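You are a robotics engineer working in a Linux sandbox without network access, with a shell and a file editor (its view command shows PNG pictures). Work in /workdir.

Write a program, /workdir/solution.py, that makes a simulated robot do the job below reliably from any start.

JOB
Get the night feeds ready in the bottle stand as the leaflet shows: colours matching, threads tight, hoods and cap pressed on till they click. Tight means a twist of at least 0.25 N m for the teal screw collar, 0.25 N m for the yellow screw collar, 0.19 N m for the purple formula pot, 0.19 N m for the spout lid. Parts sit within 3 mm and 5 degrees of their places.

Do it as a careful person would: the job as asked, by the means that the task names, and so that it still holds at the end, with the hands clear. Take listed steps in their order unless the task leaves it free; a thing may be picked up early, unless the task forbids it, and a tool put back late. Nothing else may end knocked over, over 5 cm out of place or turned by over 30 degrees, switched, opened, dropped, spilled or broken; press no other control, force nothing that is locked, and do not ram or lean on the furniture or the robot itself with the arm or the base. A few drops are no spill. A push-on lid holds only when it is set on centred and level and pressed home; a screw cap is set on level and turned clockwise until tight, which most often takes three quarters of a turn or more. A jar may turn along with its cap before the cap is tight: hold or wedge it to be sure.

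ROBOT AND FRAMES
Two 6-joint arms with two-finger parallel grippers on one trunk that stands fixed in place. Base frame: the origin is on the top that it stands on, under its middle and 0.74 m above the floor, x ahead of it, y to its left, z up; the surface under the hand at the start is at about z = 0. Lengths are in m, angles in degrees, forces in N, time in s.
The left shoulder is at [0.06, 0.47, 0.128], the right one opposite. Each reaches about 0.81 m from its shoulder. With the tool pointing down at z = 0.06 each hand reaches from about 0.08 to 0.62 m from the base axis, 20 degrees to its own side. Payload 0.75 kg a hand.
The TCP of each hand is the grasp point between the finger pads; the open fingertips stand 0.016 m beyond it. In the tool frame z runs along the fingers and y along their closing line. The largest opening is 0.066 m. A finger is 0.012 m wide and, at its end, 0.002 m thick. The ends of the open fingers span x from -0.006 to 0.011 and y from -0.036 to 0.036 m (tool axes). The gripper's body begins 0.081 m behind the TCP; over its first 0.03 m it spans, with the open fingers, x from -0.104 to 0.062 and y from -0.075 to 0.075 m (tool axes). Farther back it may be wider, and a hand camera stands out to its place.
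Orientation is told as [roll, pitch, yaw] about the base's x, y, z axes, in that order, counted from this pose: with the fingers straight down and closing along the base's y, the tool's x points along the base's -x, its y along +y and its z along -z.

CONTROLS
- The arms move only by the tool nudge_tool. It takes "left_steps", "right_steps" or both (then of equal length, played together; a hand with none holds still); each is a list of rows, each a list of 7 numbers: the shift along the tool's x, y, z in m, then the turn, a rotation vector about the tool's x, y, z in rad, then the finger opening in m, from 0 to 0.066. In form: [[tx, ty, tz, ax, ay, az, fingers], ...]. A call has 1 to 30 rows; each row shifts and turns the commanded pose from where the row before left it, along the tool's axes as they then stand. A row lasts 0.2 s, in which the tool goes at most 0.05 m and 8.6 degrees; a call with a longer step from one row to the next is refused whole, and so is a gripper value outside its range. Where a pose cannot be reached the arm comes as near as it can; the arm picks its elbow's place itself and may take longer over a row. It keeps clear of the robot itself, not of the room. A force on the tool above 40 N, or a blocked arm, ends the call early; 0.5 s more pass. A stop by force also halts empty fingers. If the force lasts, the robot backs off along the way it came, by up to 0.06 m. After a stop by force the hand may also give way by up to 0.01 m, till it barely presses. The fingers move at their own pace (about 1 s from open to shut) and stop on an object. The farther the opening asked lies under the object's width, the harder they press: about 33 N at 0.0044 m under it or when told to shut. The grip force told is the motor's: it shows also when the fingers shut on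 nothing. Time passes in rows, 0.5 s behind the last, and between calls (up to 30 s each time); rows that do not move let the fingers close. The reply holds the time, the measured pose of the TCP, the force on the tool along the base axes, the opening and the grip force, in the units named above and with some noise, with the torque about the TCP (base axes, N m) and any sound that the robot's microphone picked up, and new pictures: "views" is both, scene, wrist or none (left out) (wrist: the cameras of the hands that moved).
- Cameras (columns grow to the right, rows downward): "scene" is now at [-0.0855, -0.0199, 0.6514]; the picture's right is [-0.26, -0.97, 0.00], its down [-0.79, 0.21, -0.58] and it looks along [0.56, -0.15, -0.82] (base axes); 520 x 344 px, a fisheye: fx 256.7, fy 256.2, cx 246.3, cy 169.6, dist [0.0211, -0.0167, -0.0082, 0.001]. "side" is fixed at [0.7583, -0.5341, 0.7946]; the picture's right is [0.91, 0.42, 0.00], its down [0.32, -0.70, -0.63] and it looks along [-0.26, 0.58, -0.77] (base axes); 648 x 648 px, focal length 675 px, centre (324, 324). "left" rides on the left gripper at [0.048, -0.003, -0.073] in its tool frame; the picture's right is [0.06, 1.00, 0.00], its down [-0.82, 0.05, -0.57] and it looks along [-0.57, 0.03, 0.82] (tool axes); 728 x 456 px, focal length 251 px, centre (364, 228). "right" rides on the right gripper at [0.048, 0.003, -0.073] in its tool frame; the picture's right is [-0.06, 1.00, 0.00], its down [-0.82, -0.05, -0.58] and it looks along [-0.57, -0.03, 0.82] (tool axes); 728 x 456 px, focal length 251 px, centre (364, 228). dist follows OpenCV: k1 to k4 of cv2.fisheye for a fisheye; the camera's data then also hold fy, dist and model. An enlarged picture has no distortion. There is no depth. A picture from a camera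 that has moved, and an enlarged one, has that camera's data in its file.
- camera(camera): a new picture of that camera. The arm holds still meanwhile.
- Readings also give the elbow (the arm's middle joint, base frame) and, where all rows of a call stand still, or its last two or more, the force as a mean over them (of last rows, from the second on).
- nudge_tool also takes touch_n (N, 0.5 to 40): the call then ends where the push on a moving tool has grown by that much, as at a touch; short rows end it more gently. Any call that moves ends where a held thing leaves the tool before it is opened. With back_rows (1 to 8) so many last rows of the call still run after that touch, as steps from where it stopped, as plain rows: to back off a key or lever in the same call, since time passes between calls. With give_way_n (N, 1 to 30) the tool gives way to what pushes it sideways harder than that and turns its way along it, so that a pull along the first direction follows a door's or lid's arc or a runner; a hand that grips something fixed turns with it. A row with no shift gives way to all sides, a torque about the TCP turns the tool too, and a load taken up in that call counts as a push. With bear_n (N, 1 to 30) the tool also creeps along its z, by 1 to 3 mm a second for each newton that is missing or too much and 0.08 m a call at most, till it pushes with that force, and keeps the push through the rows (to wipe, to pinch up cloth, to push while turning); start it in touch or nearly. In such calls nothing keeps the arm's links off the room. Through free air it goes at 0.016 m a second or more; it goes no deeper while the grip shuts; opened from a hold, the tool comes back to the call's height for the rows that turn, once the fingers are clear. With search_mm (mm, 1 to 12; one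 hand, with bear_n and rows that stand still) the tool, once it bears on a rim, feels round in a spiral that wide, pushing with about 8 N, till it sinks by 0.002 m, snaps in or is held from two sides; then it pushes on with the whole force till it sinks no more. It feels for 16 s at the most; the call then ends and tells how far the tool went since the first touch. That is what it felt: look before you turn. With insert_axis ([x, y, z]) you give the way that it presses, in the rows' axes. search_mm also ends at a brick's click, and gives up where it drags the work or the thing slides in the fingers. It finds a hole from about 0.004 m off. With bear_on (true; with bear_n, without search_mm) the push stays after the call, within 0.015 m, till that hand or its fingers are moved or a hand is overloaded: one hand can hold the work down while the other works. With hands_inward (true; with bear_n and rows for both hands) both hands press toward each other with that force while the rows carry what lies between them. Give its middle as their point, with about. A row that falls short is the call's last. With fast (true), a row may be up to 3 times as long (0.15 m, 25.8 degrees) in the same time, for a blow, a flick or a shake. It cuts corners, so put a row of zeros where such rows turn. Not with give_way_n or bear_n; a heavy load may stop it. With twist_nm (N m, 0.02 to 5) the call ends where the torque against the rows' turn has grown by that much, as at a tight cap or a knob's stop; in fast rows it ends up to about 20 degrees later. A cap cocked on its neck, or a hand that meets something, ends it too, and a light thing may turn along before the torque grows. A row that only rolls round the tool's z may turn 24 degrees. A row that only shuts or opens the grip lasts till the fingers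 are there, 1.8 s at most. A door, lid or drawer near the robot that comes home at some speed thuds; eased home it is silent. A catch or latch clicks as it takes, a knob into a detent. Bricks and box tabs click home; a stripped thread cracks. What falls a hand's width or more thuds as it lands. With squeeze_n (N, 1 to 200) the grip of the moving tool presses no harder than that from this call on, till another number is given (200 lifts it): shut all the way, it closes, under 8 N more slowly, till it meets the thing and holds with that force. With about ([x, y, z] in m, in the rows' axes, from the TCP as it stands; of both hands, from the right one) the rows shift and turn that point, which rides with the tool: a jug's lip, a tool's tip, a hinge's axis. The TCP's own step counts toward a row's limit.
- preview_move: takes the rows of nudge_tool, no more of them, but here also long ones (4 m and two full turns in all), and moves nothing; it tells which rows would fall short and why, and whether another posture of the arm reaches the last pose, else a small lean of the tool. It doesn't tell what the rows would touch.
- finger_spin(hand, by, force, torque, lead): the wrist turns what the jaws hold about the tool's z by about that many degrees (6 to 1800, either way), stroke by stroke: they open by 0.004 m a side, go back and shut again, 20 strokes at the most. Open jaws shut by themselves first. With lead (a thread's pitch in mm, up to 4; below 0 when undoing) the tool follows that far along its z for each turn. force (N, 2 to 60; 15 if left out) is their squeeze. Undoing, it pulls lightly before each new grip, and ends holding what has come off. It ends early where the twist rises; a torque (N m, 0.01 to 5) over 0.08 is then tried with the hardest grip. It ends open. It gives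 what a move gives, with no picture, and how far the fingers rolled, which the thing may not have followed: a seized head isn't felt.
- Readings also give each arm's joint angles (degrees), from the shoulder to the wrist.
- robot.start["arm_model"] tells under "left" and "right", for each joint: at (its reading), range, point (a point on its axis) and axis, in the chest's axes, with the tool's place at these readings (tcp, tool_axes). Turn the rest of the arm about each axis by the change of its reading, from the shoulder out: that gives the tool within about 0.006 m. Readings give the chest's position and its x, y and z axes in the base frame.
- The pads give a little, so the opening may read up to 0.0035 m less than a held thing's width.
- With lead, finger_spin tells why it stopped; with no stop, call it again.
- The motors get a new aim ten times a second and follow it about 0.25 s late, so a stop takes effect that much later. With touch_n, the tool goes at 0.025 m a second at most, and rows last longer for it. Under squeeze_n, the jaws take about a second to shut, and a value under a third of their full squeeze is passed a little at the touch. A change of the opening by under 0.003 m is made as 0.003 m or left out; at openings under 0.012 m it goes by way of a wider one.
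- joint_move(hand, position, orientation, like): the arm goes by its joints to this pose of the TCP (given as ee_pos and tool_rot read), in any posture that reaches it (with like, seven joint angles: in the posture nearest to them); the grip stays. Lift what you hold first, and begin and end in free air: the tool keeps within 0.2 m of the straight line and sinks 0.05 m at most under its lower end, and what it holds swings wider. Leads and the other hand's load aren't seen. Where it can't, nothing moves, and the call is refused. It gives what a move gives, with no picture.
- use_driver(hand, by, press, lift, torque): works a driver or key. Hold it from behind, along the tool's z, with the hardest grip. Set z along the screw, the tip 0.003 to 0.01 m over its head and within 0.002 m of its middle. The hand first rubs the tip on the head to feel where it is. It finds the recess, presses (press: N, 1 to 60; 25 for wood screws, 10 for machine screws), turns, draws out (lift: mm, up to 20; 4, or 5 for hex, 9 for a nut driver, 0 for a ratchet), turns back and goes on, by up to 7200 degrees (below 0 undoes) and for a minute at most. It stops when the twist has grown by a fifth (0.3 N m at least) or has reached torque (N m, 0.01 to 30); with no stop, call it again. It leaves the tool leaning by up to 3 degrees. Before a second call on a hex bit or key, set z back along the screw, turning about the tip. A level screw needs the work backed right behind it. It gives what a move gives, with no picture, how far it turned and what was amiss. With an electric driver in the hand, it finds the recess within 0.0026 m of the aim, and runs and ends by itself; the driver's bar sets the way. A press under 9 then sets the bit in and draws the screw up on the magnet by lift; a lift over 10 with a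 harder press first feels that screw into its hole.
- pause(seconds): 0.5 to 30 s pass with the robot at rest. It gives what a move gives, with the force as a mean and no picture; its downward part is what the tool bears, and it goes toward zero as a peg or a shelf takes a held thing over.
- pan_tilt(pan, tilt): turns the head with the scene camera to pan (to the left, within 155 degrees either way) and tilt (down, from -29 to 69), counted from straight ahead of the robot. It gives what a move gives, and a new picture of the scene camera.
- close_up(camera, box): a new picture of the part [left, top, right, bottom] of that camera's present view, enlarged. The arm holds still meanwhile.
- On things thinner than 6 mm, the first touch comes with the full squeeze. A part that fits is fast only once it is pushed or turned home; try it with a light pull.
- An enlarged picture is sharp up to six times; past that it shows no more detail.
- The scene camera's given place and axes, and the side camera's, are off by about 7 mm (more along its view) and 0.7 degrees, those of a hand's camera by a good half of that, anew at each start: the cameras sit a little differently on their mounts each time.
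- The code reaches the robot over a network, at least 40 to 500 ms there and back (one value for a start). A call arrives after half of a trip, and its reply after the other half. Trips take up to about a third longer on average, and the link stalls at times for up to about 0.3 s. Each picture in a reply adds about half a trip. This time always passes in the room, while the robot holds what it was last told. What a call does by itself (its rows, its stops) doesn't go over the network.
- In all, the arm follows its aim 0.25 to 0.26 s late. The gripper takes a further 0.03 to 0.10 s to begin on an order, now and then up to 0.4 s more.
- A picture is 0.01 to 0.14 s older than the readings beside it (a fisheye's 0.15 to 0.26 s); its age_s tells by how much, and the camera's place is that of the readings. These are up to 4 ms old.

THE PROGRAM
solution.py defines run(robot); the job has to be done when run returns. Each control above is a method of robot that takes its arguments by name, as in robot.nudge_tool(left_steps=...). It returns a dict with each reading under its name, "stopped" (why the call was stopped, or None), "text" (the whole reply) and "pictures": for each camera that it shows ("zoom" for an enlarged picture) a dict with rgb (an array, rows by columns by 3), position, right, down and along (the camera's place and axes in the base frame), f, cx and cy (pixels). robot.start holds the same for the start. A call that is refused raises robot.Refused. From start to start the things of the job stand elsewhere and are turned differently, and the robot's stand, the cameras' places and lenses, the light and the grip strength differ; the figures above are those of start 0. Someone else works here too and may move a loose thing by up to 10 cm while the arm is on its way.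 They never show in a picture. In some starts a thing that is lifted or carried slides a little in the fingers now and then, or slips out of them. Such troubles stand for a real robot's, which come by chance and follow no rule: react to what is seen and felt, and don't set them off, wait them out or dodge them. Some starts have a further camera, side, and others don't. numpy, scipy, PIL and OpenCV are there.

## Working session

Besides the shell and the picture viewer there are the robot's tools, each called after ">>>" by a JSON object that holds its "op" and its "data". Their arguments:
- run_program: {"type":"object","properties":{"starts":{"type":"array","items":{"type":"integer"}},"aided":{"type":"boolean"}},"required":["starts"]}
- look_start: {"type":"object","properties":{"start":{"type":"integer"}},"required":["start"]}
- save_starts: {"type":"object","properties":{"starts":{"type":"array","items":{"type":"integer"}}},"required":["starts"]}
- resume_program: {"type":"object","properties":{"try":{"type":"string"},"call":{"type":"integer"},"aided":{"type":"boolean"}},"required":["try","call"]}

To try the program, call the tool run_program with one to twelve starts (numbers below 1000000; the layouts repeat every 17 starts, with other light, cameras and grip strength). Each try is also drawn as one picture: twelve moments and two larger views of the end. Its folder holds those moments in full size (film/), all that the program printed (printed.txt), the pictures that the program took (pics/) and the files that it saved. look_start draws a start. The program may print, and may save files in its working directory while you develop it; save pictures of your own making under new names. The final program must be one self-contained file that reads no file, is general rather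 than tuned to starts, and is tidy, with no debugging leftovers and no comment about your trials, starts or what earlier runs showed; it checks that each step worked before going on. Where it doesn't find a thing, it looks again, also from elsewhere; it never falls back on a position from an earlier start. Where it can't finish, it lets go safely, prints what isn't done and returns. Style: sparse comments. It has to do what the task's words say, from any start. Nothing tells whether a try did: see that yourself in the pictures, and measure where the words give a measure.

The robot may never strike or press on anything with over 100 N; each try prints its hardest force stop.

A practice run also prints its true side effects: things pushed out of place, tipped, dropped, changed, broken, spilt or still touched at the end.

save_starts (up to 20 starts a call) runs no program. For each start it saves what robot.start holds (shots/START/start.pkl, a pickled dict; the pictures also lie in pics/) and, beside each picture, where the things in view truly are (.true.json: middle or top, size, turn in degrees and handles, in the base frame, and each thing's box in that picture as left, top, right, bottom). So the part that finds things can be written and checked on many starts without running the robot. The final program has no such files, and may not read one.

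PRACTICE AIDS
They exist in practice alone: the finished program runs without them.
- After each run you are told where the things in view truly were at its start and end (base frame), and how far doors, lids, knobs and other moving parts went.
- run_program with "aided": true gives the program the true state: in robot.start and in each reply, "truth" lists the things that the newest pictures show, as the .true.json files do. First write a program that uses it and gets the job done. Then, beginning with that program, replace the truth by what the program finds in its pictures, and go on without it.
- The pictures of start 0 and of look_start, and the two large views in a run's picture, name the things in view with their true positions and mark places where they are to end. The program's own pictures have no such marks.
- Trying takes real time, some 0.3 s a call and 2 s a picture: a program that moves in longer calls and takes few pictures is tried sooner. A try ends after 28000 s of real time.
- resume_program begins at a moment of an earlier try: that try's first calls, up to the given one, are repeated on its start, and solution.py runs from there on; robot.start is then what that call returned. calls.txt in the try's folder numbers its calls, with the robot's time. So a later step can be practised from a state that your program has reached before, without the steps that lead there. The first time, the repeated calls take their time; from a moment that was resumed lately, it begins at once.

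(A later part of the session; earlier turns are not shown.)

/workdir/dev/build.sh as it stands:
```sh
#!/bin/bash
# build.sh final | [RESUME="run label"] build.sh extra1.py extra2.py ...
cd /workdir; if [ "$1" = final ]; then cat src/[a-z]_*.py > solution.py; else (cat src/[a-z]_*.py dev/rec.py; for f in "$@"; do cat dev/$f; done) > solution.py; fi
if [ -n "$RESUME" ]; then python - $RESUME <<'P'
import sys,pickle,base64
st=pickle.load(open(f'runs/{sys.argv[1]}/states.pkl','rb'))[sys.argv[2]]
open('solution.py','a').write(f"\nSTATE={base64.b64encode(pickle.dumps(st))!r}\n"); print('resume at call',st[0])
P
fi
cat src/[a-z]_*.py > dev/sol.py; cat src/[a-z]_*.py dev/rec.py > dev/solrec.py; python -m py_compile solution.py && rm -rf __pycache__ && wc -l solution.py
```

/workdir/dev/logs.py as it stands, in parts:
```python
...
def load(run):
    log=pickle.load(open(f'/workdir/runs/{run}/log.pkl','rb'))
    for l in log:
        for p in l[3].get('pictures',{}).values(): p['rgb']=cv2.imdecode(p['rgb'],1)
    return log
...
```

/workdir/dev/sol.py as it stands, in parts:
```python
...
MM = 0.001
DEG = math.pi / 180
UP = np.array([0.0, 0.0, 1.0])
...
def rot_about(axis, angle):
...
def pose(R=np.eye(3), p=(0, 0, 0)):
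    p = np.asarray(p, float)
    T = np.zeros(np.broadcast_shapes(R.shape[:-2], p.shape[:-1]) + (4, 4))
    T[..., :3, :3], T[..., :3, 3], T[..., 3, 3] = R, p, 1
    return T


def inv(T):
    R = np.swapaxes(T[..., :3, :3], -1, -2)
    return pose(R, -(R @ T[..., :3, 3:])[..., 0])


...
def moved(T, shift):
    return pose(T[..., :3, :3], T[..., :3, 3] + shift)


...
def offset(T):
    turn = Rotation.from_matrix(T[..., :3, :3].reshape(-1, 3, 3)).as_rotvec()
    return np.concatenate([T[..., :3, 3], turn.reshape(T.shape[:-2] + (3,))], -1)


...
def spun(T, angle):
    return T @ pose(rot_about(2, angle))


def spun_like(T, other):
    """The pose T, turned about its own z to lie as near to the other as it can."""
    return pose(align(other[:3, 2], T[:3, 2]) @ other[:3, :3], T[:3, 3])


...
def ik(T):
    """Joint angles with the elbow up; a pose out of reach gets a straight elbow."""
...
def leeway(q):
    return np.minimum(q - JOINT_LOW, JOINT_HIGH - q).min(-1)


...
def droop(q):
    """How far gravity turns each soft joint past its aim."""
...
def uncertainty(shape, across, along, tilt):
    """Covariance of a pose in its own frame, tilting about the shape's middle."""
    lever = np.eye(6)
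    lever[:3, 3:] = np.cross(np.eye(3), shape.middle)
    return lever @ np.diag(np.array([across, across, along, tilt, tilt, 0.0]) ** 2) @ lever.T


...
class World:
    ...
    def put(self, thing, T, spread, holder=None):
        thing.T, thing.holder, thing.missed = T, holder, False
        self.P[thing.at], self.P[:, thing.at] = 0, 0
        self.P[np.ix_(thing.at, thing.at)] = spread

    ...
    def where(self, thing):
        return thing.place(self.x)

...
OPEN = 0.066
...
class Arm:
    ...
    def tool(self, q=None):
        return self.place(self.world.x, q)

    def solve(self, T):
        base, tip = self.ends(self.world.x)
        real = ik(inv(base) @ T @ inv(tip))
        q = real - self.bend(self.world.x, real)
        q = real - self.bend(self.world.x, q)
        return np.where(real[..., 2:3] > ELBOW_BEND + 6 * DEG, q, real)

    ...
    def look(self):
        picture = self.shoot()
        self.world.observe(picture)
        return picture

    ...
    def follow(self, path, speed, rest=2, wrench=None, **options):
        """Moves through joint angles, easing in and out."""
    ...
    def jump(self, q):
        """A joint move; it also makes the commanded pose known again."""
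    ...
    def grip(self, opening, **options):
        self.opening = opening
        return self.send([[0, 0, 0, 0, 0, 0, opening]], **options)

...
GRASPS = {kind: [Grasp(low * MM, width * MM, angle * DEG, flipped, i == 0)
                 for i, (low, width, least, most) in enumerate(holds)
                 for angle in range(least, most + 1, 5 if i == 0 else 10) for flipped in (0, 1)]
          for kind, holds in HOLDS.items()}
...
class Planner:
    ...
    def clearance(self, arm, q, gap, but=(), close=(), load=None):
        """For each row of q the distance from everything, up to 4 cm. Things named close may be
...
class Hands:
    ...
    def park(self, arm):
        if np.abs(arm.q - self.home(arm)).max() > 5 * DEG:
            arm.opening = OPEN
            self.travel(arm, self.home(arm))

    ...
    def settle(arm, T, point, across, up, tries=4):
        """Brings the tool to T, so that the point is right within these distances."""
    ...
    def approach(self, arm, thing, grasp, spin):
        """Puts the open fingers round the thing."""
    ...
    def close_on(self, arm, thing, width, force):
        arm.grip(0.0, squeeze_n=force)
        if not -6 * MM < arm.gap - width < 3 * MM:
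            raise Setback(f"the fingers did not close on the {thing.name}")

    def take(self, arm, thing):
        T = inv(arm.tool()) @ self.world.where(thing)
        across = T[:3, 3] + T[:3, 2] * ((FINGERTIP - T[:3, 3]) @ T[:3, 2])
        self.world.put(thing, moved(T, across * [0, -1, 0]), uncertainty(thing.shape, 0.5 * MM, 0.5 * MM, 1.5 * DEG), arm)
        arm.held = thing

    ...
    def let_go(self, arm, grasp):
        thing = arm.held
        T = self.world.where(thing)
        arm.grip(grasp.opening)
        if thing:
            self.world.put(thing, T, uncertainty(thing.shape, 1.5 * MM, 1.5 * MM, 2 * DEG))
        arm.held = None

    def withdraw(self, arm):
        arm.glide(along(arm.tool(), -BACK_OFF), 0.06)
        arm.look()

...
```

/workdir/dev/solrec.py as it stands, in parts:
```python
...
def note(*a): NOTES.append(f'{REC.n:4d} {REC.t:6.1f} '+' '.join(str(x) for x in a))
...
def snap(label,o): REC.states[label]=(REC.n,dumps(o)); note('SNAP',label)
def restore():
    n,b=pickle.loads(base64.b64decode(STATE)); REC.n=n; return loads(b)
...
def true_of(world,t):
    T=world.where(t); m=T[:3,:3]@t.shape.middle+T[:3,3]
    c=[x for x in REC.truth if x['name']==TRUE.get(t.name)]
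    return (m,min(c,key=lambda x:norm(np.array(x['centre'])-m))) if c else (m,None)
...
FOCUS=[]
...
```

```bash
cd /workdir && cat src/g_hands.py dev/rec.py dev/xs.py dev/x2.py dev/x4.py dev/dry.py dev/n.sh dev/v.py
```

```text
# ---------------------------------------------------------------- handling

SQUEEZE = {"teat": 3, "vent": 15}


class Setback(Exception):
    """A step did not work out; it may when it is tried afresh."""


class Hands:
    def __init__(self, robot, world):
        self.world, self.head = world, Head(robot, world)
        self.arms = [Arm(robot, world, hand) for hand in ("left", "right")]
        self.planner = Planner(world, self.arms)
        self.overview = []

    def other(self, arm):
        return self.arms[arm is self.arms[0]]

    @staticmethod
    def home(arm):
        return arm.posture(0.36, 0.55, 0.28, 15, 10)

    def travel(self, arm, q):
        path = self.planner.route(arm, q, arm.gap if arm.held else max(arm.gap, arm.opening))
        if path is None:
            raise Setback(f"the {arm.hand} arm has no clear way")
        reply = arm.follow(path, 0.11 if arm.held else 0.16)
        if reply["stopped"]:
            raise Setback(f"the {arm.hand} arm was stopped: {reply['stopped']}")

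    def park(self, arm):
        if np.abs(arm.q - self.home(arm)).max() > 5 * DEG:
            arm.opening = OPEN
            self.travel(arm, self.home(arm))

    def survey(self):
        self.overview = self.head.survey()
        world = self.world
        for picture in self.overview:
            world.observe(picture)
        world.search(self.overview, [t for t in world.things if t.T is None and t.kind != "peg"])
        world.search_pegs(self.overview)
        for picture in self.overview:
            world.observe(picture)

    @staticmethod
    def settle(arm, T, point, across, up, tries=4):
        """Brings the tool to T, so that the point is right within these distances."""
        slack = np.array([across, across, up, 1.5 * DEG, 1.5 * DEG, 4 * DEG])
        carried = apply(inv(arm.tool()), point[None])
        for _ in range(tries):
            point = apply(arm.tool(), carried)[0]
            if norm(arm.miss(T, point, slack)) < 1.2:
                break
            arm.trim_to(T, point, 0.6 * slack)

    def rise_for(self, thing, T):
        """How far a thing at T must go up to be clear of what it sits in or on."""
        tops = [self.world.where(t)[2, 3] + t.shape.height for t in self.world.known()
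                if t is not thing and not t.holder and norm((self.world.where(t) - T)[:2, 3]) < 0.02]
        return max(max(tops, default=0) - T[2, 3] + 0.012, 0.03)

    @staticmethod
    def stack(thing):
        return [thing] + Hands.stack(thing.seat) if thing else []

    def approach(self, arm, thing, grasp, spin):
        """Puts the open fingers round the thing."""
        def target():
            return spun(self.world.where(thing), spin) @ grasp.T

        arm.opening = grasp.opening
        self.travel(arm, arm.solve(along(target(), -BACK_OFF)))
        arm.look()
        if not thing.seen:
            raise Setback(f"the {thing.name} is not where it was")
        arm.glide(along(target(), -0.5 * BACK_OFF), 0.06)
        arm.look()
        self.settle(arm, along(target(), -0.5 * BACK_OFF), arm.tool()[:3, 3], 2.5 * MM, 4 * MM, 2)
        arm.glide(target())
        arm.look()
        self.settle(arm, target(), arm.tool()[:3, 3], 1.5 * MM, 1.3 * MM)

    def close_on(self, arm, thing, width, force):
        arm.grip(0.0, squeeze_n=force)
        if not -6 * MM < arm.gap - width < 3 * MM:
            raise Setback(f"the fingers did not close on the {thing.name}")

    def take(self, arm, thing):
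        T = inv(arm.tool()) @ self.world.where(thing)
        across = T[:3, 3] + T[:3, 2] * ((FINGERTIP - T[:3, 3]) @ T[:3, 2])
        self.world.put(thing, moved(T, across * [0, -1, 0]), uncertainty(thing.shape, 0.5 * MM, 0.5 * MM, 1.5 * DEG), arm)
        arm.held = thing

    def pick(self, arm, thing, grasp, spin):
        rise = self.rise_for(thing, self.world.where(thing))
        self.approach(arm, thing, grasp, spin)
        self.close_on(arm, thing, grasp.width, SQUEEZE.get(thing.kind, 25))
        self.take(arm, thing)
        thing.seat = None
        arm.glide(moved(arm.tool(), UP * rise), 0.05)
        self.check_hold(arm, grasp)

    def check_hold(self, arm, grasp):
        thing = arm.held
        self.world.loosen(thing, 0.3 * MM, 0.3 * MM, 0.7 * DEG)
        arm.look()
        if arm.gap < 0.6 * grasp.width:
            raise Setback(f"the {thing.name} slipped out")

    def bring(self, arm, goal):
        """The tool's pose that has the held thing at the goal, turned as little as can be."""
        return spun_like(goal, self.world.where(arm.held)) @ inv(arm.held.T)

    def let_go(self, arm, grasp):
        thing = arm.held
        T = self.world.where(thing)
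        arm.grip(grasp.opening)
        if thing:
            self.world.put(thing, T, uncertainty(thing.shape, 1.5 * MM, 1.5 * MM, 2 * DEG))
        arm.held = None

    def withdraw(self, arm):
        arm.glide(along(arm.tool(), -BACK_OFF), 0.06)
        arm.look()

    def lower(self, arm, grasp, spin, goal, entry):
        """Carries the held thing over goal() and lowers it; entry is where it first may touch."""
        thing = arm.held
        rise = self.rise_for(thing, goal())
        tool = moved(spun(goal(), spin), UP * rise) @ grasp.T
        self.travel(arm, arm.solve(spun_like(moved(goal(), UP * rise), tool @ thing.T) @ inv(thing.T)))
        self.check_hold(arm, grasp)
        for height, across in ((rise, 2.5 * MM), (entry + 6 * MM, 0.8 * MM)):
            if height < rise:
                arm.glide(self.bring(arm, moved(goal(), UP * height)))
                self.check_hold(arm, grasp)
            self.settle(arm, self.bring(arm, moved(goal(), UP * height)), self.world.where(thing)[:3, 3], across, 3 * MM)
        arm.glide(self.bring(arm, moved(goal(), -UP * 2 * MM)), 0.025)
        arm.look()

    def leg(self, thing, picks, places):
        """The best merit, grasp and spins that two tables have in common."""
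        merit = np.minimum(picks.max(1), places.max(1)) + 0.3 * (picks.max(1) + places.max(1))
        merit += [grasp.merit for grasp in GRASPS[thing.kind]]
        i = merit.argmax()
        return merit[i], GRASPS[thing.kind][i], SPINS[picks[i].argmax()], SPINS[places[i].argmax()]

    def free_spots(self, thing):
        """Places on the bare table that both arms reach, the roomiest first."""
        spots = np.mgrid[0.36:0.441:0.02, -0.1:0.201:0.02, 0:1].reshape(3, -1).T
        disc = np.mgrid[-0.05:0.051:0.005, -0.05:0.051:0.005, 0:1].reshape(3, -1).T
        disc = disc[norm(disc) < thing.shape.bound + 5 * MM]
        picture = self.overview[0]
        uv = picture.project(apply(inv(picture.view(self.world.x)), spots[:, None] + disc))
        bare = picture.sample(picture.likeness("wood"), uv).mean(1)
        others = np.array([self.world.where(t)[:3, 3] for t in self.world.known() if t is not thing])
        room = np.minimum(cdist(spots[:, :2], others[:, :2]).min(1), 0.13)
        merit = 2 * bare + 10 * room - 3 * norm(spots - [0.40, 0.02, 0])
        return spots[np.argsort(-merit)]

    def plan(self, thing, goal, seat):
        """The first leg on the way to the goal: arm, grasp, spins, and a stop on the table or None."""
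        table, T = self.planner.table, self.world.where(thing)
        picks = [table(arm, thing, T, self.rise_for(thing, T), self.stack(thing.seat)) for arm in self.arms]
        places = [table(arm, thing, goal, self.rise_for(thing, goal), self.stack(seat), True) for arm in self.arms]
        plans = [(self.leg(thing, pick, place), arm, None) for arm, pick, place in zip(self.arms, picks, places)]
        if max(plan[0][0] for plan in plans) < 12:
            spot = self.free_spots(thing)[0]
            for rest in thing.rests(thing.kind == "vent")[thing.kind == "vent":25:2]:
                rest = moved(rest, spot - UP * TRAY_FLOOR - [1, 1, 0] * (rest[:3, :3] @ thing.shape.middle))
                stops = [table(arm, thing, rest, 0.03) for arm in self.arms]
                onward = max(self.leg(thing, stop, place)[0] for stop, place in zip(stops, places))
                for arm, pick, stop in zip(self.arms, picks, stops):
                    merit, *rest_of_leg = self.leg(thing, pick, stop)
                    plans.append(((0.8 * min(merit, onward) + 0.2 * max(min(merit, 30), min(onward, 30)) - 4, *rest_of_leg), arm, rest))
        (merit, grasp, first, last), arm, stop = max(plans, key=lambda plan: plan[0][0])
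        self.merit = merit
        if merit == -np.inf:
            raise Setback(f"the {thing.name} cannot be gripped where it lies")
        return arm, grasp, first, last, stop

    def fetch(self, thing, seat, height, entry):
        """Takes the thing to its seat, by way of the table if need be, and keeps hold of it."""
        def goal():
            return along(self.world.where(seat), height)

        for _ in range(4):
            arm, grasp, first, last, stop = self.plan(thing, goal(), seat)
            self.park(self.other(arm))
            self.pick(arm, thing, grasp, first)
            if stop is None:
                self.lower(arm, grasp, last, goal, entry)
                return arm, grasp
            self.lower(arm, grasp, last, lambda: stop, 0)
            self.let_go(arm, grasp)
            self.withdraw(arm)
        raise Setback(f"the {thing.name} cannot be brought to its place")
import pickle, time, cv2, io, base64, zlib, traceback
np.set_printoptions(precision=1, suppress=True, linewidth=200, formatter={'float':lambda v:f'{v:.1f}'})
STATE=None
class Rec:
    def __init__(s, robot):
        s.r=robot; s.start=robot.start; s.Refused=robot.Refused; s.log=[]; s.n=0; s.states={}; s.truth=[]; s.t=0; s.est={}
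        s.log.append((0,'start',{},s.strip(robot.start),0))
    def strip(s,r):
        d=dict(r); d['pictures']={c:{k:(v if k!='rgb' else cv2.imencode('.png',v)[1]) for k,v in p.items()} for c,p in r.get('pictures',{}).items()}
        return d
    def __getattr__(s,name):
        f=getattr(s.r,name)
        def g(**kw):
            t=time.time(); s.n+=1
            try: r=f(**kw)
            except s.r.Refused as e:
                s.n-=1; s.log.append((s.n,name,kw,{'refused':str(e)},time.time()-t)); raise
            s.log.append((s.n,name,kw,s.strip(r),time.time()-t)); s.t=r.get('time_s',s.t)
            if r.get('pictures'): s.truth=r.get('truth') or []
            extra=[l for l in r['text'].split('\n') if not l.startswith(('time_s','left_','right_','left joints','right joints','chest','head pan','taken'))]
            if name!='close_up' and (extra or r['stopped']): note('   TEXT',r['stopped'],extra)
            return r
        return g
    def save(s):
        pickle.dump(s.log,open('log.pkl','wb')); pickle.dump(s.states,open('states.pkl','wb')); pickle.dump(s.est,open('est.pkl','wb'))
        open('notes.txt','w').write('\n'.join(NOTES)+'\n')
NOTES=[]; REC=None
def note(*a): NOTES.append(f'{REC.n:4d} {REC.t:6.1f} '+' '.join(str(x) for x in a))
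class Pk(pickle.Pickler):
    def persistent_id(s,o):
        if o is REC: return ('rec',)
        if isinstance(o,type) and o.__name__ in globals() and o is globals()[o.__name__] and not o.__module__.startswith(('numpy','scipy')): return ('g',o.__name__)
        if isinstance(o,Shape): return ('shape',[k for k,v in SHAPES.items() if v is o][0])
        if isinstance(o,np.ndarray) and o.size>100000: return ('none',)
class Un(pickle.Unpickler):
    def persistent_load(s,p): return {'rec':lambda:REC,'g':lambda:globals()[p[1]],'shape':lambda:SHAPES[p[1]],'none':lambda:None}[p[0]]()
def dumps(o): b=io.BytesIO(); Pk(b).dump(o); return zlib.compress(b.getvalue())
def loads(b): return Un(io.BytesIO(zlib.decompress(b))).load()
def snap(label,o): REC.states[label]=(REC.n,dumps(o)); note('SNAP',label)
def restore():
    n,b=pickle.loads(base64.b64decode(STATE)); REC.n=n; return loads(b)
TRUE={'teal bottle':'teal feeding bottle','yellow bottle':'yellow feeding bottle','blue vent':'vent tube','cream teat':'silicone teat','pink base pot':'pink formula pot','purple top pot':'purple formula pot','teal collar':'teal screw collar','yellow collar':'yellow screw collar','teal hood':'teal bottle hood','yellow hood':'yellow bottle hood','white lid':'spout lid','orange cap':'spout cap'}
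def true_of(world,t):
    T=world.where(t); m=T[:3,:3]@t.shape.middle+T[:3,3]
    c=[x for x in REC.truth if x['name']==TRUE.get(t.name)]
    return (m,min(c,key=lambda x:norm(np.array(x['centre'])-m))) if c else (m,None)
def report(world,things):
    out=[]
    for t in things:
        if t is None or t.T is None: continue
        m,x=true_of(world,t); s=getattr(t,'sighting',None)
        out.append(f"{t.name.split()[-1]}{'' if t.seen else ' UNSEEN'} s{s.support if s else 0:.2f}/{s.edges if s else 0} t{tilt_of(world.where(t))/DEG:.1f}"+(f" true{[round(v*1000) for v in x['centre']]} err{(m-x['centre'])/MM} T{x['tilt']} y{x['yaw']:.0f}" if x else f" {m/MM}"))
    return ' | '.join(out)
FOCUS=[]
def instrument():
    look,glide,grip,plan=Arm.look,Arm.glide,Arm.grip,Hands.plan
    def look2(s,*a,**k):
        before=dumps(s); r=look(s,*a,**k); REC.est[REC.n]=before
        note('  look',report(s.world,FOCUS),'MISSED' if any(t.missed for t in s.world.things) else '',*[t.name for t in s.world.things if t.missed]); return r
    def glide2(s,T,*a,**k):
        d=norm((T-s.tool())[:3,3]); r=glide(s,T,*a,**k); note('  glide',round(d/MM,1),'left',(T-s.tool())[:3,3]/MM,'f',np.array(r.get(s.hand+'_mean force',r[s.hand+'_ft_force']))); return r
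    def grip2(s,o,**k):
        r=grip(s,o,**k); note('  grip',o,k,s.gap,r[s.hand+'_gripper_force']); return r
    def plan2(s,thing,goal,seat,*a,**k):
        r=plan(s,thing,goal,seat,*a,**k); FOCUS[:]=[thing,seat]
        note('PLAN',thing.name,r[0].hand,round(r[1].angle/DEG),'flip' if r[1].T[2,0]>1e-6 else '','stop' if r[4] is not None else '',round(s.merit)); return r
    trim=Arm.trim_to
    def trim2(s,T,point,slack):
        a=s.miss(T,point,slack)*slack; c=apply(inv(s.tool()),point[None]); r=trim(s,T,point,slack); b=s.miss(T,apply(s.tool(),c)[0],slack)*slack
        note('  trim',a[:3]/MM,a[3:]/DEG,'->',b[:3]/MM,b[3:]/DEG,s.side); return r
    Arm.trim_to=trim2
    Arm.look,Arm.glide,Arm.grip,Hands.plan=look2,glide2,grip2,plan2
def run(robot):
    global REC
    REC=Rec(robot); instrument()
    try: main(REC)
    except Exception: note(traceback.format_exc()); print(traceback.format_exc()[-600:])
    finally: REC.save()
def begin(robot):
    world=World(); H=Hands(robot,world); D={}
    for k,c in [('ring','teal'),('ring','pink'),('ring','yellow'),('bottle','teal'),('bottle','yellow'),('vent','blue'),('vent','blue'),('teat','cream'),('teat','cream'),('collar','teal'),('collar','yellow'),('hood','teal'),('hood','yellow'),('base pot','pink'),('top pot','purple'),('lid','white'),('cap','orange'),('peg','grey'),('peg','grey')]:
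        t=Thing(world,k,c); D[t.name]=t; D.setdefault(k,[]).append(t)
    for a in H.arms:
        q=H.home(a); a.follow([q],.2,rest=0); a.jump(q)
    H.survey(); note('missing',[t.name for t in world.things if t.T is None])
    for a in H.arms:
        for i,p in enumerate([(.37,.34,.22,-22,0),(.45,.2,.24,-50,30)]):
            H.travel(a,a.posture(*p))
            note(a.calibrate() if i==0 else a.look() and '')
        H.park(a)
    return H,D
def put_on(H,thing,seat,h,e):
    arm,g=H.fetch(thing,seat,h,e); H.let_go(arm,g); thing.seat=seat; H.withdraw(arm)
def main(robot):
    H,D=begin(robot); snap('begun',(H,D))
    put_on(H,D['teal bottle'],D['teal ring'],0,.0196); snap('bottle',(H,D))
    put_on(H,D['vent'][0],D['teal bottle'],.0315,.0065); snap('vent',(H,D))
    put_on(H,D['teat'][0],D['vent'][0],.071,.01); snap('teat',(H,D))
    arm,g=H.fetch(D['teal collar'],D['teal bottle'],.091,.014); snap('collar',(H,D,arm,g))
def lagw(arm):
    lag=ik(arm.aim)-arm.q+droop(arm.q); return f"lag{lag/DEG} f{np.array(arm.reply.get(arm.hand+'_mean force',arm.reply[arm.hand+'_ft_force']))} m{arm.reply[arm.hand+'_wrist_torque']}"
def arc(arm,axis,angle,drop=0):
    n=int(abs(angle)/(3*DEG))+1; s=np.arange(1,n+1)/n
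    return arm.solve(moved(pose(rot_about(2,s*angle)),axis-UP*drop*s[:,None])@moved(arm.tool(),-axis))
def span(H,arm,axis,sign,close):
    q=arc(arm,axis,sign*120*DEG); ok=(leeway(q)>0)&(H.planner.clearance(arm,q,OPEN,but=close)>4*MM)
    return sign*120*DEG*np.argmin(np.r_[ok,False])/len(q)
def main(robot):
    H,D,arm,g=restore(); W=H.world; c=D['teal collar']; b=D['teal bottle']; FOCUS[:]=[c,b]; stack=[c,b,D['vent'][0],D['teat'][0]]
    for i,F in enumerate([4,4,4,4,4,4,15,15]):
        axis=W.where(b)[:3,3]; w=np.r_[0,0,-F,0,0,0]
        arm.follow([arm.q],.03,wrench=w); note('press',F,lagw(arm))
        a=span(H,arm,axis,-1,stack)
        for k in range(2):
            arm.follow(arc(arm,axis,a/2),.06,wrench=w); note('turn',round(a/2/DEG),lagw(arm))
        W.loosen(c,.5*MM,.5*MM,DEG); W.loosen(b,.5*MM,0,DEG); arm.look()
        arm.follow([arm.q],.03)
        H.let_go(arm,g); a=span(H,arm,axis,1,stack); arm.follow(arc(arm,axis,a),.1); arm.look()
        T=spun_like(W.where(c),arm.tool()@inv(g.T))@g.T; H.settle(arm,T,arm.tool()[:3,3],1.5*MM,1.5*MM)
        H.close_on(arm,c,g.width,33); H.take(arm,c); snap(f's{i}',(H,D,arm,g))
import sys,json,time,pickle
from sol import *
from logs import KIND
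class FakeRobot:
    def __init__(s): s.start=pickle.load(open('/workdir/shots/0/start.pkl','rb'))
def dry_arm():
    def follow(s,path,speed,rest=2,**k):
        path=np.vstack([s.q,path]); s.q=path[-1]; T[0]+=mileage(path)[-1]/speed+1; 
        if leeway(path).min()<-6*DEG: print('   LIMIT',(path[leeway(path).argmin()]/DEG).round())
        if not s.held: s.gap=s.opening
        return {'stopped':None}
    def look(s):
        for t in s.world.things: t.seen=True
    Arm.follow=follow; Arm.look=look
    def grip(s,o,**k): s.opening=s.gap=o
    Arm.grip=grip
    def close_on(s,arm,thing,width,force): arm.gap=width; arm.opening=0
    Hands.close_on=close_on
    def spots(s,thing): return np.array([[.39,.02,0]])
    Hands.free_spots=spots
T=[0]
def setup(n):
    world=World(); H=Hands(FakeRobot(),world); tr=json.load(open(f'/workdir/shots/{n}/pics/000_scene.true.json'))['things']; D={}
    for a in H.arms: a.q=H.home(a)
    def add(k,c,T): t=Thing(world,k,c); world.put(t,T,np.zeros((6,6))); D.setdefault(k,[]).append(t); D[c+' '+k]=t
    for t in tr:
        c=np.array(t['centre'])
        if t['name']=='bottle stand':
            a=np.radians(t['yaw']); u=np.array([np.cos(a),np.sin(a),0])
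            for k,col in((-1,'teal'),(0,'pink'),(1,'yellow')): add('ring',col,pose(p=(c+k*.085*u)*[1,1,0]+UP*STAND_FLOOR))
        elif t['name'] in KIND:
            k,col=KIND[t['name']]; k={'pink':'base pot','purple':'top pot'}.get(k,k)
            R=np.eye(3) if t['tilt']<5 else rot_about(2,DIRS.get((n,len(D.get(k,[]))),t['yaw'])*DEG)@rot_about(1,t['tilt']*DEG)
            add(k,col,pose(R,c-R@SHAPES[k].middle))
    return world,H,D
DIRS={}
def steps(D):
    B=[D['teal bottle'],D['yellow bottle']]; C=[D['teal collar'],D['yellow collar']]
    return [(B[0],D['teal ring'],0,.0196),(B[1],D['yellow ring'],0,.0196)]+[(v,b,.0315,.0065) for v,b in zip(D['vent'],B)]+[(t,v,.071,.01) for t,v in zip(D['teat'],D['vent'])]+[(c,b,.091,.014) for c,b in zip(C,B)]+[(D[c.colour+' hood'],c,.0114,.008) for c in C]+[(D['pink base pot'],D['pink ring'],0,.0196),(D['purple top pot'],D['pink base pot'],.036,.006),(D['white lid'],D['purple top pot'],.044,.006),(D['orange cap'],D['white lid'],.026,.012)]
if __name__=='__main__':
    dry_arm(); plan=Hands.plan
    def p(s,thing,goal,seat):
        t=time.time(); r=plan(s,thing,goal,seat); print(f"{thing.name}:{r[0].hand[0]}{r[1].angle/DEG:.0f}{'' if r[1].seats else 't'}{'F' if r[1].T[2,0]>1e-6 else ''}{'S' if r[4] is not None else ''}({s.merit:.0f}{f' {time.time()-t:.0f}s' if time.time()-t>2 else ''})",end=' ',flush=True); return r
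    Hands.plan=p
    for n in map(int,sys.argv[1:]):
        world,H,D=setup(n); T[0]=0; print('\n==',n); t0=time.time()
        for thing,seat,h,e in steps(D):
            try:
                arm,g=H.fetch(thing,seat,h,e); H.let_go(arm,g); thing.seat=seat; H.withdraw(arm)
            except Setback as x:
                print('\n  !!',x); world.put(thing,along(world.where(seat),h),np.zeros((6,6))); thing.seat=seat
                for a in H.arms: a.held=None; a.q=H.home(a)
        print('time',round(T[0]),round(time.time()-t0))
#!/bin/bash
d=${1:-$(ls /workdir/runs | tail -1)}; sed -E 's/^ *([0-9]+) +[0-9.]+ /\1 /; s/  +/ /g' /workdir/runs/$d/notes.txt | cut -c1-${2:-190}
import sys,pickle,solrec as S
from solrec import *
from t1 import overlay
from plot import grid
def load_look(run,n,cache={}):
    if run not in cache: cache[run]=({l[0]:l for l in pickle.load(open(f'/workdir/runs/{run}/log.pkl','rb')) if 'refused' not in l[3]},pickle.load(open(f'/workdir/runs/{run}/est.pkl','rb')))
    log,est=cache[run]; arm=loads(est[n]); r=log[n][3]; d=dict(r['pictures'][arm.hand]); d['rgb']=cv2.imdecode(d['rgb'],1)
    class R: truth=r.get('truth') or []; n=0; t=0
    S.REC=R; return arm,d
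def looks(run): return sorted(pickle.load(open(f'/workdir/runs/{run}/est.pkl','rb')))
if __name__=='__main__':
    a=sys.argv[1:]; crop=[x for x in a if ',' in x]; raw='raw' in a; ims=[]
    box=[int(v) for v in crop[0].split(',')] if crop else (200,40,530,330)
    for x in a:
        if 'start' in x: run=x
        elif x.isdigit():
            arm,d=load_look(run,int(x)); p=arm.shoot(d); arm.world.observe(p); k=660/(box[2]-box[0])
            im=overlay(p,arm.world,k) if not raw else cv2.resize(np.clip(p.image[...,::-1]*1.1,0,255).astype(np.uint8),None,fx=k,fy=k,interpolation=cv2.INTER_CUBIC)
            im=im[int(box[1]*k):int(box[3]*k),int(box[0]*k):int(box[2]*k)].copy(); cv2.putText(im,x,(5,20),0,.7,(255,255,255),2); ims.append(im)
    grid(ims,2,'m.png')
```

View /workdir/start0/pics/000_side.png

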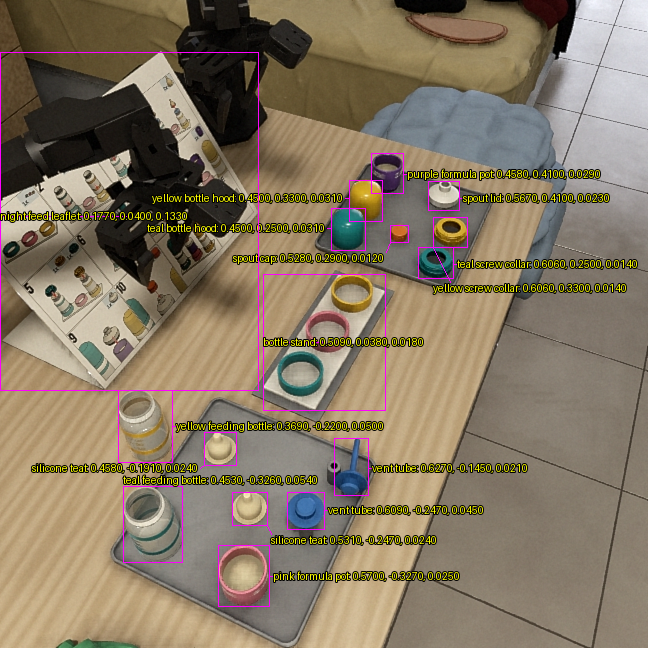

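```bash
cd /workdir && ls runs | tail -8; ls runs/015_start15 runs/015_start15/film; dev/n.sh 015_start15 170 | tail -42; python -c "
import json
for t in json.load(open('shots/15/pics/000_scene.true.json'))['things']: print(t)"
```

```text
010_start33
011_start15
011_start32
012_start15
013_start15
014_start15
014_start32
015_start15
runs/015_start15:
calls.txt
est.pkl
film
film.png
log.pkl
notes.txt
pics
printed.txt
solution.py
states.pkl

runs/015_start15/film:
00_0s.png
01_25s.png
02_53s.png
03_72s.png
04_94s.png
05_114s.png
06_147s.png
07_176s.png
08_224s.png
09_265s.png
10_329s.png
11_375s.png
168 press 4 lag[0.3 -0.2 0.4 0.0 0.8 -0.1] f[7.9 -8.6 1.4] m[-0.11, -0.12, -0.04]
169 turn -21 lag[0.8 1.2 0.6 -0.3 0.1 0.8] f[-7.9 4.4 3.2] m[-0.06, 0.14, 0.1]
170 turn -21 lag[0.8 1.3 0.8 0.3 0.0 0.4] f[-12.8 7.3 3.8] m[-0.11, 0.0, 0.06]
171 look collar s0.73/143 t2.0 true[525, -27, 115] err[-4.7 -6.7 -0.3] T3 y159 | bottle s0.60/83 t2.2 true[527, -27, 63] err[-4.5 -6.6 -1.1] T3 y81 
173 grip 0.066 {} 0.0657 0.0
175 look collar s0.79/158 t0.1 true[529, -28, 114] err[-7.8 -6.7 0.2] T0 y159 | bottle s0.50/81 t2.3 true[529, -28, 62] err[-6.9 -5.5 -0.1] T0 y81 
176 trim [-0.7 -0.2 -1.4] [-4.1 -0.4 -0.0] -> [-0.0 1.1 -1.2] [-0.7 -0.8 -0.3] [ 1 -1 1 -1 -1 -1]
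177 trim [-0.0 1.1 -1.2] [-0.7 -0.8 -0.3] -> [0.1 1.7 -2.0] [-0.2 -0.4 -0.2] [ 0 -1 1 1 -1 -1]
178 trim [0.1 1.7 -2.0] [-0.2 -0.4 -0.2] -> [-0.9 0.4 -0.9] [-0.3 0.2 -0.4] [ 0 -1 1 1 -1 -1]
179 grip 0.0 {'squeeze_n': 33} 0.0541 29.2
179 SNAP s4
180 press 4 lag[-0.0 -0.1 0.3 0.3 0.5 -0.3] f[10.3 -10.9 2.2] m[0.06, 0.0, 0.03]
181 turn -21 lag[0.6 1.0 1.1 -0.0 -0.3 0.5] f[-9.8 5.9 3.9] m[0.04, 0.12, 0.09]
182 turn -21 lag[0.9 1.8 -0.2 0.0 0.7 0.6] f[-13.2 7.1 3.5] m[-0.03, 0.01, 0.15]
183 look collar s0.79/150 t1.7 true[526, -24, 114] err[-5.5 -8.1 0.4] T2 y116 | bottle s0.59/82 t1.3 true[528, -26, 63] err[-6.2 -7.0 -1.1] T2 y78 
185 grip 0.066 {} 0.066 0.0
187 look collar s0.78/174 t0.3 true[529, -27, 114] err[-8.6 -6.6 0.3] T0 y116 | bottle s0.58/85 t0.6 true[529, -27, 62] err[-7.9 -6.5 -0.1] T0 y77 
188 trim [0.5 -0.7 1.3] [-3.7 -0.3 -0.0] -> [-0.1 0.9 -0.5] [-0.7 -0.3 -0.3] [ 1 -1 1 -1 -1 -1]
189 grip 0.0 {'squeeze_n': 33} 0.0545 29.0
189 SNAP s5
190 press 15 lag[0.4 1.7 1.6 0.0 1.5 0.0] f[3.4 -4.9 9.5] m[-0.25, -0.34, -0.12]
191 turn -22 lag[1.1 3.0 1.6 0.4 1.3 0.4] f[-6.9 2.2 13.6] m[0.05, -0.13, 0.12]
192 turn -22 lag[1.9 3.1 2.0 1.6 0.9 0.2] f[-10.7 2.5 16.3] m[0.06, 0.04, 0.19]
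193 look collar s0.64/138 t4.0 true[525, -19, 115] err[-5.8 -5.9 -0.5] T6 y75 | bottle s0.67/135 t4.7 true[527, -23, 64] err[-5.3 -7.8 -2.2] T6 y73 
195 grip 0.066 {} 0.0657 0.2
197 look collar s0.82/136 t0.5 true[529, -27, 113] err[-8.8 -4.1 1.0] T0 y74 | bottle s0.70/140 t0.8 true[529, -27, 62] err[-8.0 -4.8 0.1] T0 y72 
198 trim [7.1 -5.8 0.7] [-11.8 1.9 -0.1] -> [-0.5 -0.2 -0.6] [-2.0 -1.2 -2.1] [ 1 -1 1 -1 -1 1]
199 trim [-0.5 -0.2 -0.6] [-2.0 -1.2 -2.1] -> [-0.8 0.5 -1.0] [-0.8 -0.2 -0.8] [ 1 -1 1 -1 -1 1]
200 grip 0.0 {'squeeze_n': 33} 0.0541 29.1
200 SNAP s6
201 press 15 lag[0.7 1.9 1.3 1.0 1.3 0.1] f[0.5 -3.5 10.4] m[-0.38, -0.09, 0.1]
202 turn -16 lag[1.4 3.1 1.4 1.1 1.6 0.3] f[-8.6 2.4 14.4] m[-0.15, -0.2, 0.22]
203 turn -16 lag[2.3 3.9 0.7 1.4 1.7 0.6] f[-13.5 4.3 15.9] m[-0.05, 0.01, 0.21]
204 look collar s0.68/135 t5.7 true[521, -20, 115] err[-5.6 -5.5 0.3] T7 y42 | bottle s0.66/137 t5.0 true[526, -23, 64] err[-5.6 -7.8 -1.4] T7 y72 
206 grip 0.066 {} 0.0657 0.1
208 look collar s0.75/140 t0.2 true[530, -26, 113] err[-9.7 -5.8 2.0] T0 y42 | bottle s0.69/138 t0.9 true[530, -26, 62] err[-8.8 -6.4 1.3] T0 y73 
209 trim [8.6 -3.4 -1.7] [-13.4 4.5 -0.0] -> [-1.6 -1.1 -0.9] [-2.2 -0.9 -3.0] [ 1 -1 1 -1 -1 1]
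210 trim [-1.6 -1.1 -0.9] [-2.2 -0.9 -3.0] -> [-0.6 0.1 -1.8] [-0.9 -0.3 -1.4] [ 1 -1 1 -1 -1 1]
211 trim [-0.6 0.1 -1.8] [-0.9 -0.3 -1.4] -> [-0.1 -1.4 -1.3] [-0.9 -0.5 -0.6] [ 1 0 1 -1 -1 1]
212 trim [-0.1 -1.4 -1.3] [-0.9 -0.5 -0.6] -> [-0.0 1.0 -2.2] [-0.3 -0.2 0.1] [ 0 0 1 -1 -1 1]
213 grip 0.0 {'squeeze_n': 33} 0.0528 28.9
213 SNAP s7
{'name': 'bottle stand', 'centre': [0.529, 0.058, 0.018], 'size': [0.245, 0.082, 0.028], 'yaw': 90.0, 'tilt': 0, 'foot_top_z': [0.004, 0.032], 'box': [169, 259, 244, 288]}
{'name': 'teal feeding bottle', 'centre': [0.432, -0.312, 0.054], 'size': [0.054, 0.054, 0.1], 'yaw': 82.0, 'tilt': 0, 'foot_top_z': [0.004, 0.104], 'box': [312, 259, 334, 291]}
{'name': 'vent tube', 'centre': [0.598, -0.254, 0.045], 'size': [0.042, 0.042, 0.081], 'yaw': -8.0, 'tilt': 0, 'foot_top_z': [0.004, 0.085], 'box': [287, 235, 299, 247]}
{'name': 'silicone teat', 'centre': [0.52, -0.243, 0.024], 'size': [0.042, 0.042, 0.04], 'yaw': -8.0, 'tilt': 0, 'foot_top_z': [0.004, 0.044], 'box': [288, 260, 301, 273]}
{'name': 'yellow feeding bottle', 'centre': [0.443, -0.232, 0.054], 'size': [0.054, 0.054, 0.1], 'yaw': 122.0, 'tilt': 0, 'foot_top_z': [0.004, 0.104], 'box': [288, 261, 309, 292]}
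{'name': 'vent tube', 'centre': [0.609, -0.174, 0.045], 'size': [0.042, 0.042, 0.081], 'yaw': -8.0, 'tilt': 0, 'foot_top_z': [0.004, 0.085], 'box': [265, 235, 277, 247]}
{'name': 'silicone teat', 'centre': [0.469, -0.144, 0.024], 'size': [0.042, 0.042, 0.04], 'yaw': -69.0, 'tilt': 0, 'foot_top_z': [0.004, 0.044], 'box': [262, 274, 276, 288]}
{'name': 'pink formula pot', 'centre': [0.548, -0.328, 0.025], 'size': [0.054, 0.054, 0.042], 'yaw': 82.0, 'tilt': 0, 'foot_top_z': [0.004, 0.046], 'box': [307, 246, 324, 265]}
{'name': 'teal screw collar', 'centre': [0.604, 0.264, 0.014], 'size': [0.056, 0.056, 0.019], 'yaw': 3.0, 'tilt': 0, 'foot_top_z': [0.004, 0.023], 'box': [143, 254, 160, 267]}
{'name': 'teal bottle hood', 'centre': [0.448, 0.256, 0.031], 'size': [0.056, 0.056, 0.054], 'yaw': 3.0, 'tilt': 0, 'foot_top_z': [0.004, 0.058], 'box': [136, 279, 157, 303]}
{'name': 'yellow screw collar', 'centre': [0.6, 0.344, 0.014], 'size': [0.056, 0.056, 0.019], 'yaw': 3.0, 'tilt': 0, 'foot_top_z': [0.004, 0.023]}
{'name': 'yellow bottle hood', 'centre': [0.444, 0.336, 0.031], 'size': [0.056, 0.056, 0.054], 'yaw': 3.0, 'tilt': 0, 'foot_top_z': [0.004, 0.058], 'box': [112, 279, 134, 304]}
{'name': 'purple formula pot', 'centre': [0.448, 0.416, 0.029], 'size': [0.054, 0.054, 0.05], 'yaw': 93.0, 'tilt': 0, 'foot_top_z': [0.004, 0.054], 'box': [91, 276, 113, 300]}
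{'name': 'spout lid', 'centre': [0.557, 0.422, 0.023], 'size': [0.054, 0.054, 0.038], 'yaw': 93.0, 'tilt': 0, 'foot_top_z': [0.004, 0.042], 'box': [101, 260, 118, 276]}
{'name': 'spout cap', 'centre': [0.524, 0.3, 0.012], 'size': [0.028, 0.028, 0.016], 'yaw': 3.0, 'tilt': 0, 'foot_top_z': [0.004, 0.02], 'box': [134, 271, 143, 281]}
{'name': 'night feed leaflet', 'centre': [0.182, -0.045, 0.133], 'size': [0.42, 0.193, 0.265], 'yaw': 96.0, 'tilt': 0, 'foot_top_z': [0.0, 0.265], 'box': [124, 312, 365, 407]}
```

```bash
cd /workdir && cat > dev/x5.py <<'E'
def lagw(arm):
    lag=ik(arm.aim)-arm.q+droop(arm.q); return f"lag{lag/DEG} f{np.array(arm.reply.get(arm.hand+'_mean force',arm.reply[arm.hand+'_ft_force']))} m{arm.reply[arm.hand+'_wrist_torque']}"
def arc(arm,axis,angle,drop=0):
    n=int(abs(angle)/(3*DEG))+1; s=np.arange(1,n+1)/n
    return arm.solve(moved(pose(rot_about(2,s*angle)),axis-UP*drop*s[:,None])@moved(arm.tool(),-axis))
def sweep(H,arm,thing,g,stack):
    spins=np.arange(72)*5*DEG; q=arm.solve(spun(H.world.where(thing),spins)@g.T)
    ok=(leeway(q)>4*DEG)&(np.abs(q-np.roll(q,1,0)).max(1)<25*DEG)
    ok[ok]=H.planner.clearance(arm,q[ok],OPEN,but=[thing],close=stack)>4*MM
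    runs=[(np.argmin(np.r_[np.roll(ok,-i),False]),i) for i in range(72)]
    n,i=max(runs); return (n-1)*5*DEG,spins[i]+(n-1)*5*DEG
def tq(W,things):
    return ' | '.join(f"{[round(v*1000) for v in x['centre']]} T{x['tilt']} y{x['yaw']:.0f}" for x in [true_of(W,t)[1] for t in things]+[x for x in REC.truth if x['name']=='bottle stand'] if x)
def main(robot):
    H,D,arm,g=restore(); W=H.world; c=D['teal collar']; b=D['teal bottle']; FOCUS[:]=[c,b]; stack=[b,D['vent'][0],D['teat'][0]]
    H.let_go(arm,g); c.seat=b; H.withdraw(arm); H.park(arm)
    opts=[(sweep(H,a,c,g,stack),a,g) for a in H.arms for g in GRASPS['collar'] if g.seats and g.T[2,0]<=1e-6]
    note([(a.hand[0],round(g.angle/DEG),round(s[0]/DEG)) for s,a,g in opts])
    (span,hi),arm,g=max(opts,key=lambda o:min(o[0][0],100*DEG)-o[2].angle)
    span=min(span,100*DEG); note('chosen',arm.hand,g.angle/DEG,span/DEG)
    H.approach(arm,c,g,hi); snap('r',(H,D,arm,g,span))
    for i,F in enumerate([8,8,8,8,15,25]):
        H.close_on(arm,c,g.width,33); T0=W.where(c); axis=T0[:3,3]; start=arm.tool(); H.take(arm,c)
        w=np.r_[0,0,-F,0,0,0]
        arm.follow([arm.q],.03,wrench=w); note('press',F,lagw(arm))
        for k in range(3):
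            T=moved(pose(rot_about(2,-span*(k+np.arange(1,11)/10)/3)),axis)@moved(start,-axis)
            r=arm.follow(arm.solve(T),.06,wrench=w,twist_nm=.3,views='wrist'); note('turn',round(offset(arm.tool()@inv(start))[5]/DEG),lagw(arm),tq(W,[c,b]))
            if r['stopped']: break
        if r['stopped']: arm.jump(arm.q)
        else: arm.follow([arm.q],.03)
        arm.grip(OPEN); arm.held=None; W.put(c,T0,uncertainty(c.shape,1*MM,1*MM,DEG))
        back=-offset(arm.tool()@inv(start))[5]
        T=moved(pose(rot_about(2,-back*np.arange(20)[::-1]/20)),axis)@moved(start,-axis)
        arm.follow(arm.solve(T),.1); arm.look()
        H.settle(arm,spun_like(W.where(c),start@inv(g.T))@g.T,arm.tool()[:3,3],1.5*MM,1.5*MM); snap(f'r{i}',(H,D,arm,g,span))
E
RESUME="015_start15 s7" dev/build.sh xs.py x5.py
```

```text
resume at call 213
1515 solution.py
```

>>> {"op": "resume_program", "data": {"try": "015_start15", "call": 213, "aided": true}}

```text
start 15: the program ran to its end; ended at 584 s after 82 calls; force stops 0; side effects: feed teal collar is still touched; picture: runs/016_start15/film.png
truly, at the start (base frame, m): bottle stand middle [0.529, 0.058, 0.018], turned 90.0 degrees; teal feeding bottle middle [0.432, -0.312, 0.054], turned 82.0 degrees; vent tube middle [0.598, -0.254, 0.045], turned -8.0 degrees; silicone teat middle [0.52, -0.243, 0.024], turned -8.0 degrees; yellow feeding bottle middle [0.443, -0.232, 0.054], turned 122.0 degrees; vent tube middle [0.609, -0.174, 0.045], turned -8.0 degrees; silicone teat middle [0.469, -0.144, 0.024], turned -69.0 degrees; pink formula pot middle [0.548, -0.328, 0.025], turned 82.0 degrees; teal screw collar middle [0.604, 0.264, 0.014], turned 3.0 degrees; teal bottle hood middle [0.448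, 0.256, 0.031], turned 3.0 degrees; yellow screw collar middle [0.6, 0.344, 0.014], turned 3.0 degrees; yellow bottle hood middle [0.444, 0.336, 0.031], turned 3.0 degrees; purple formula pot middle [0.448, 0.416, 0.029], turned 93.0 degrees; spout lid middle [0.557, 0.422, 0.023], turned 93.0 degrees; spout cap middle [0.524, 0.3, 0.012], turned 3.0 degrees; night feed leaflet middle [0.182, -0.045, 0.133], turned 96.0 degrees
truly, at the end (base frame, m): bottle stand middle [0.529, 0.057, 0.018], turned 89.0 degrees; teal feeding bottle middle [0.527, -0.028, 0.062], turned 49.0 degrees; vent tube middle [0.598, -0.254, 0.045], turned -8.0 degrees; silicone teat middle [0.52, -0.243, 0.024], turned -8.0 degrees; yellow feeding bottle middle [0.443, -0.232, 0.054], turned 122.0 degrees; vent tube middle [0.526, -0.028, 0.085], turned -60.0 degrees; silicone teat middle [0.527, -0.028, 0.134], turned -73.0 degrees; pink formula pot middle [0.548, -0.328, 0.025], turned 82.0 degrees; teal screw collar middle [0.527, -0.028, 0.109], turned -69.0 degrees; teal bottle hood middle [0.448, 0.256, 0.031], turned 3.0 degrees; yellow screw collar middle [0.6, 0.344, 0.014], turned 3.0 degrees; yellow bottle hood middle [0.444, 0.336, 0.031], turned 3.0 degrees; purple formula pot middle [0.448, 0.416, 0.029], turned 93.0 degrees; spout lid middle [0.557, 0.422, 0.023], turned 93.0 degrees; spout cap middle [0.524, 0.3, 0.012], turned 3.0 degrees; silicone mat middle [0.529, 0.058, 0.002], turned 90.0 degrees
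```

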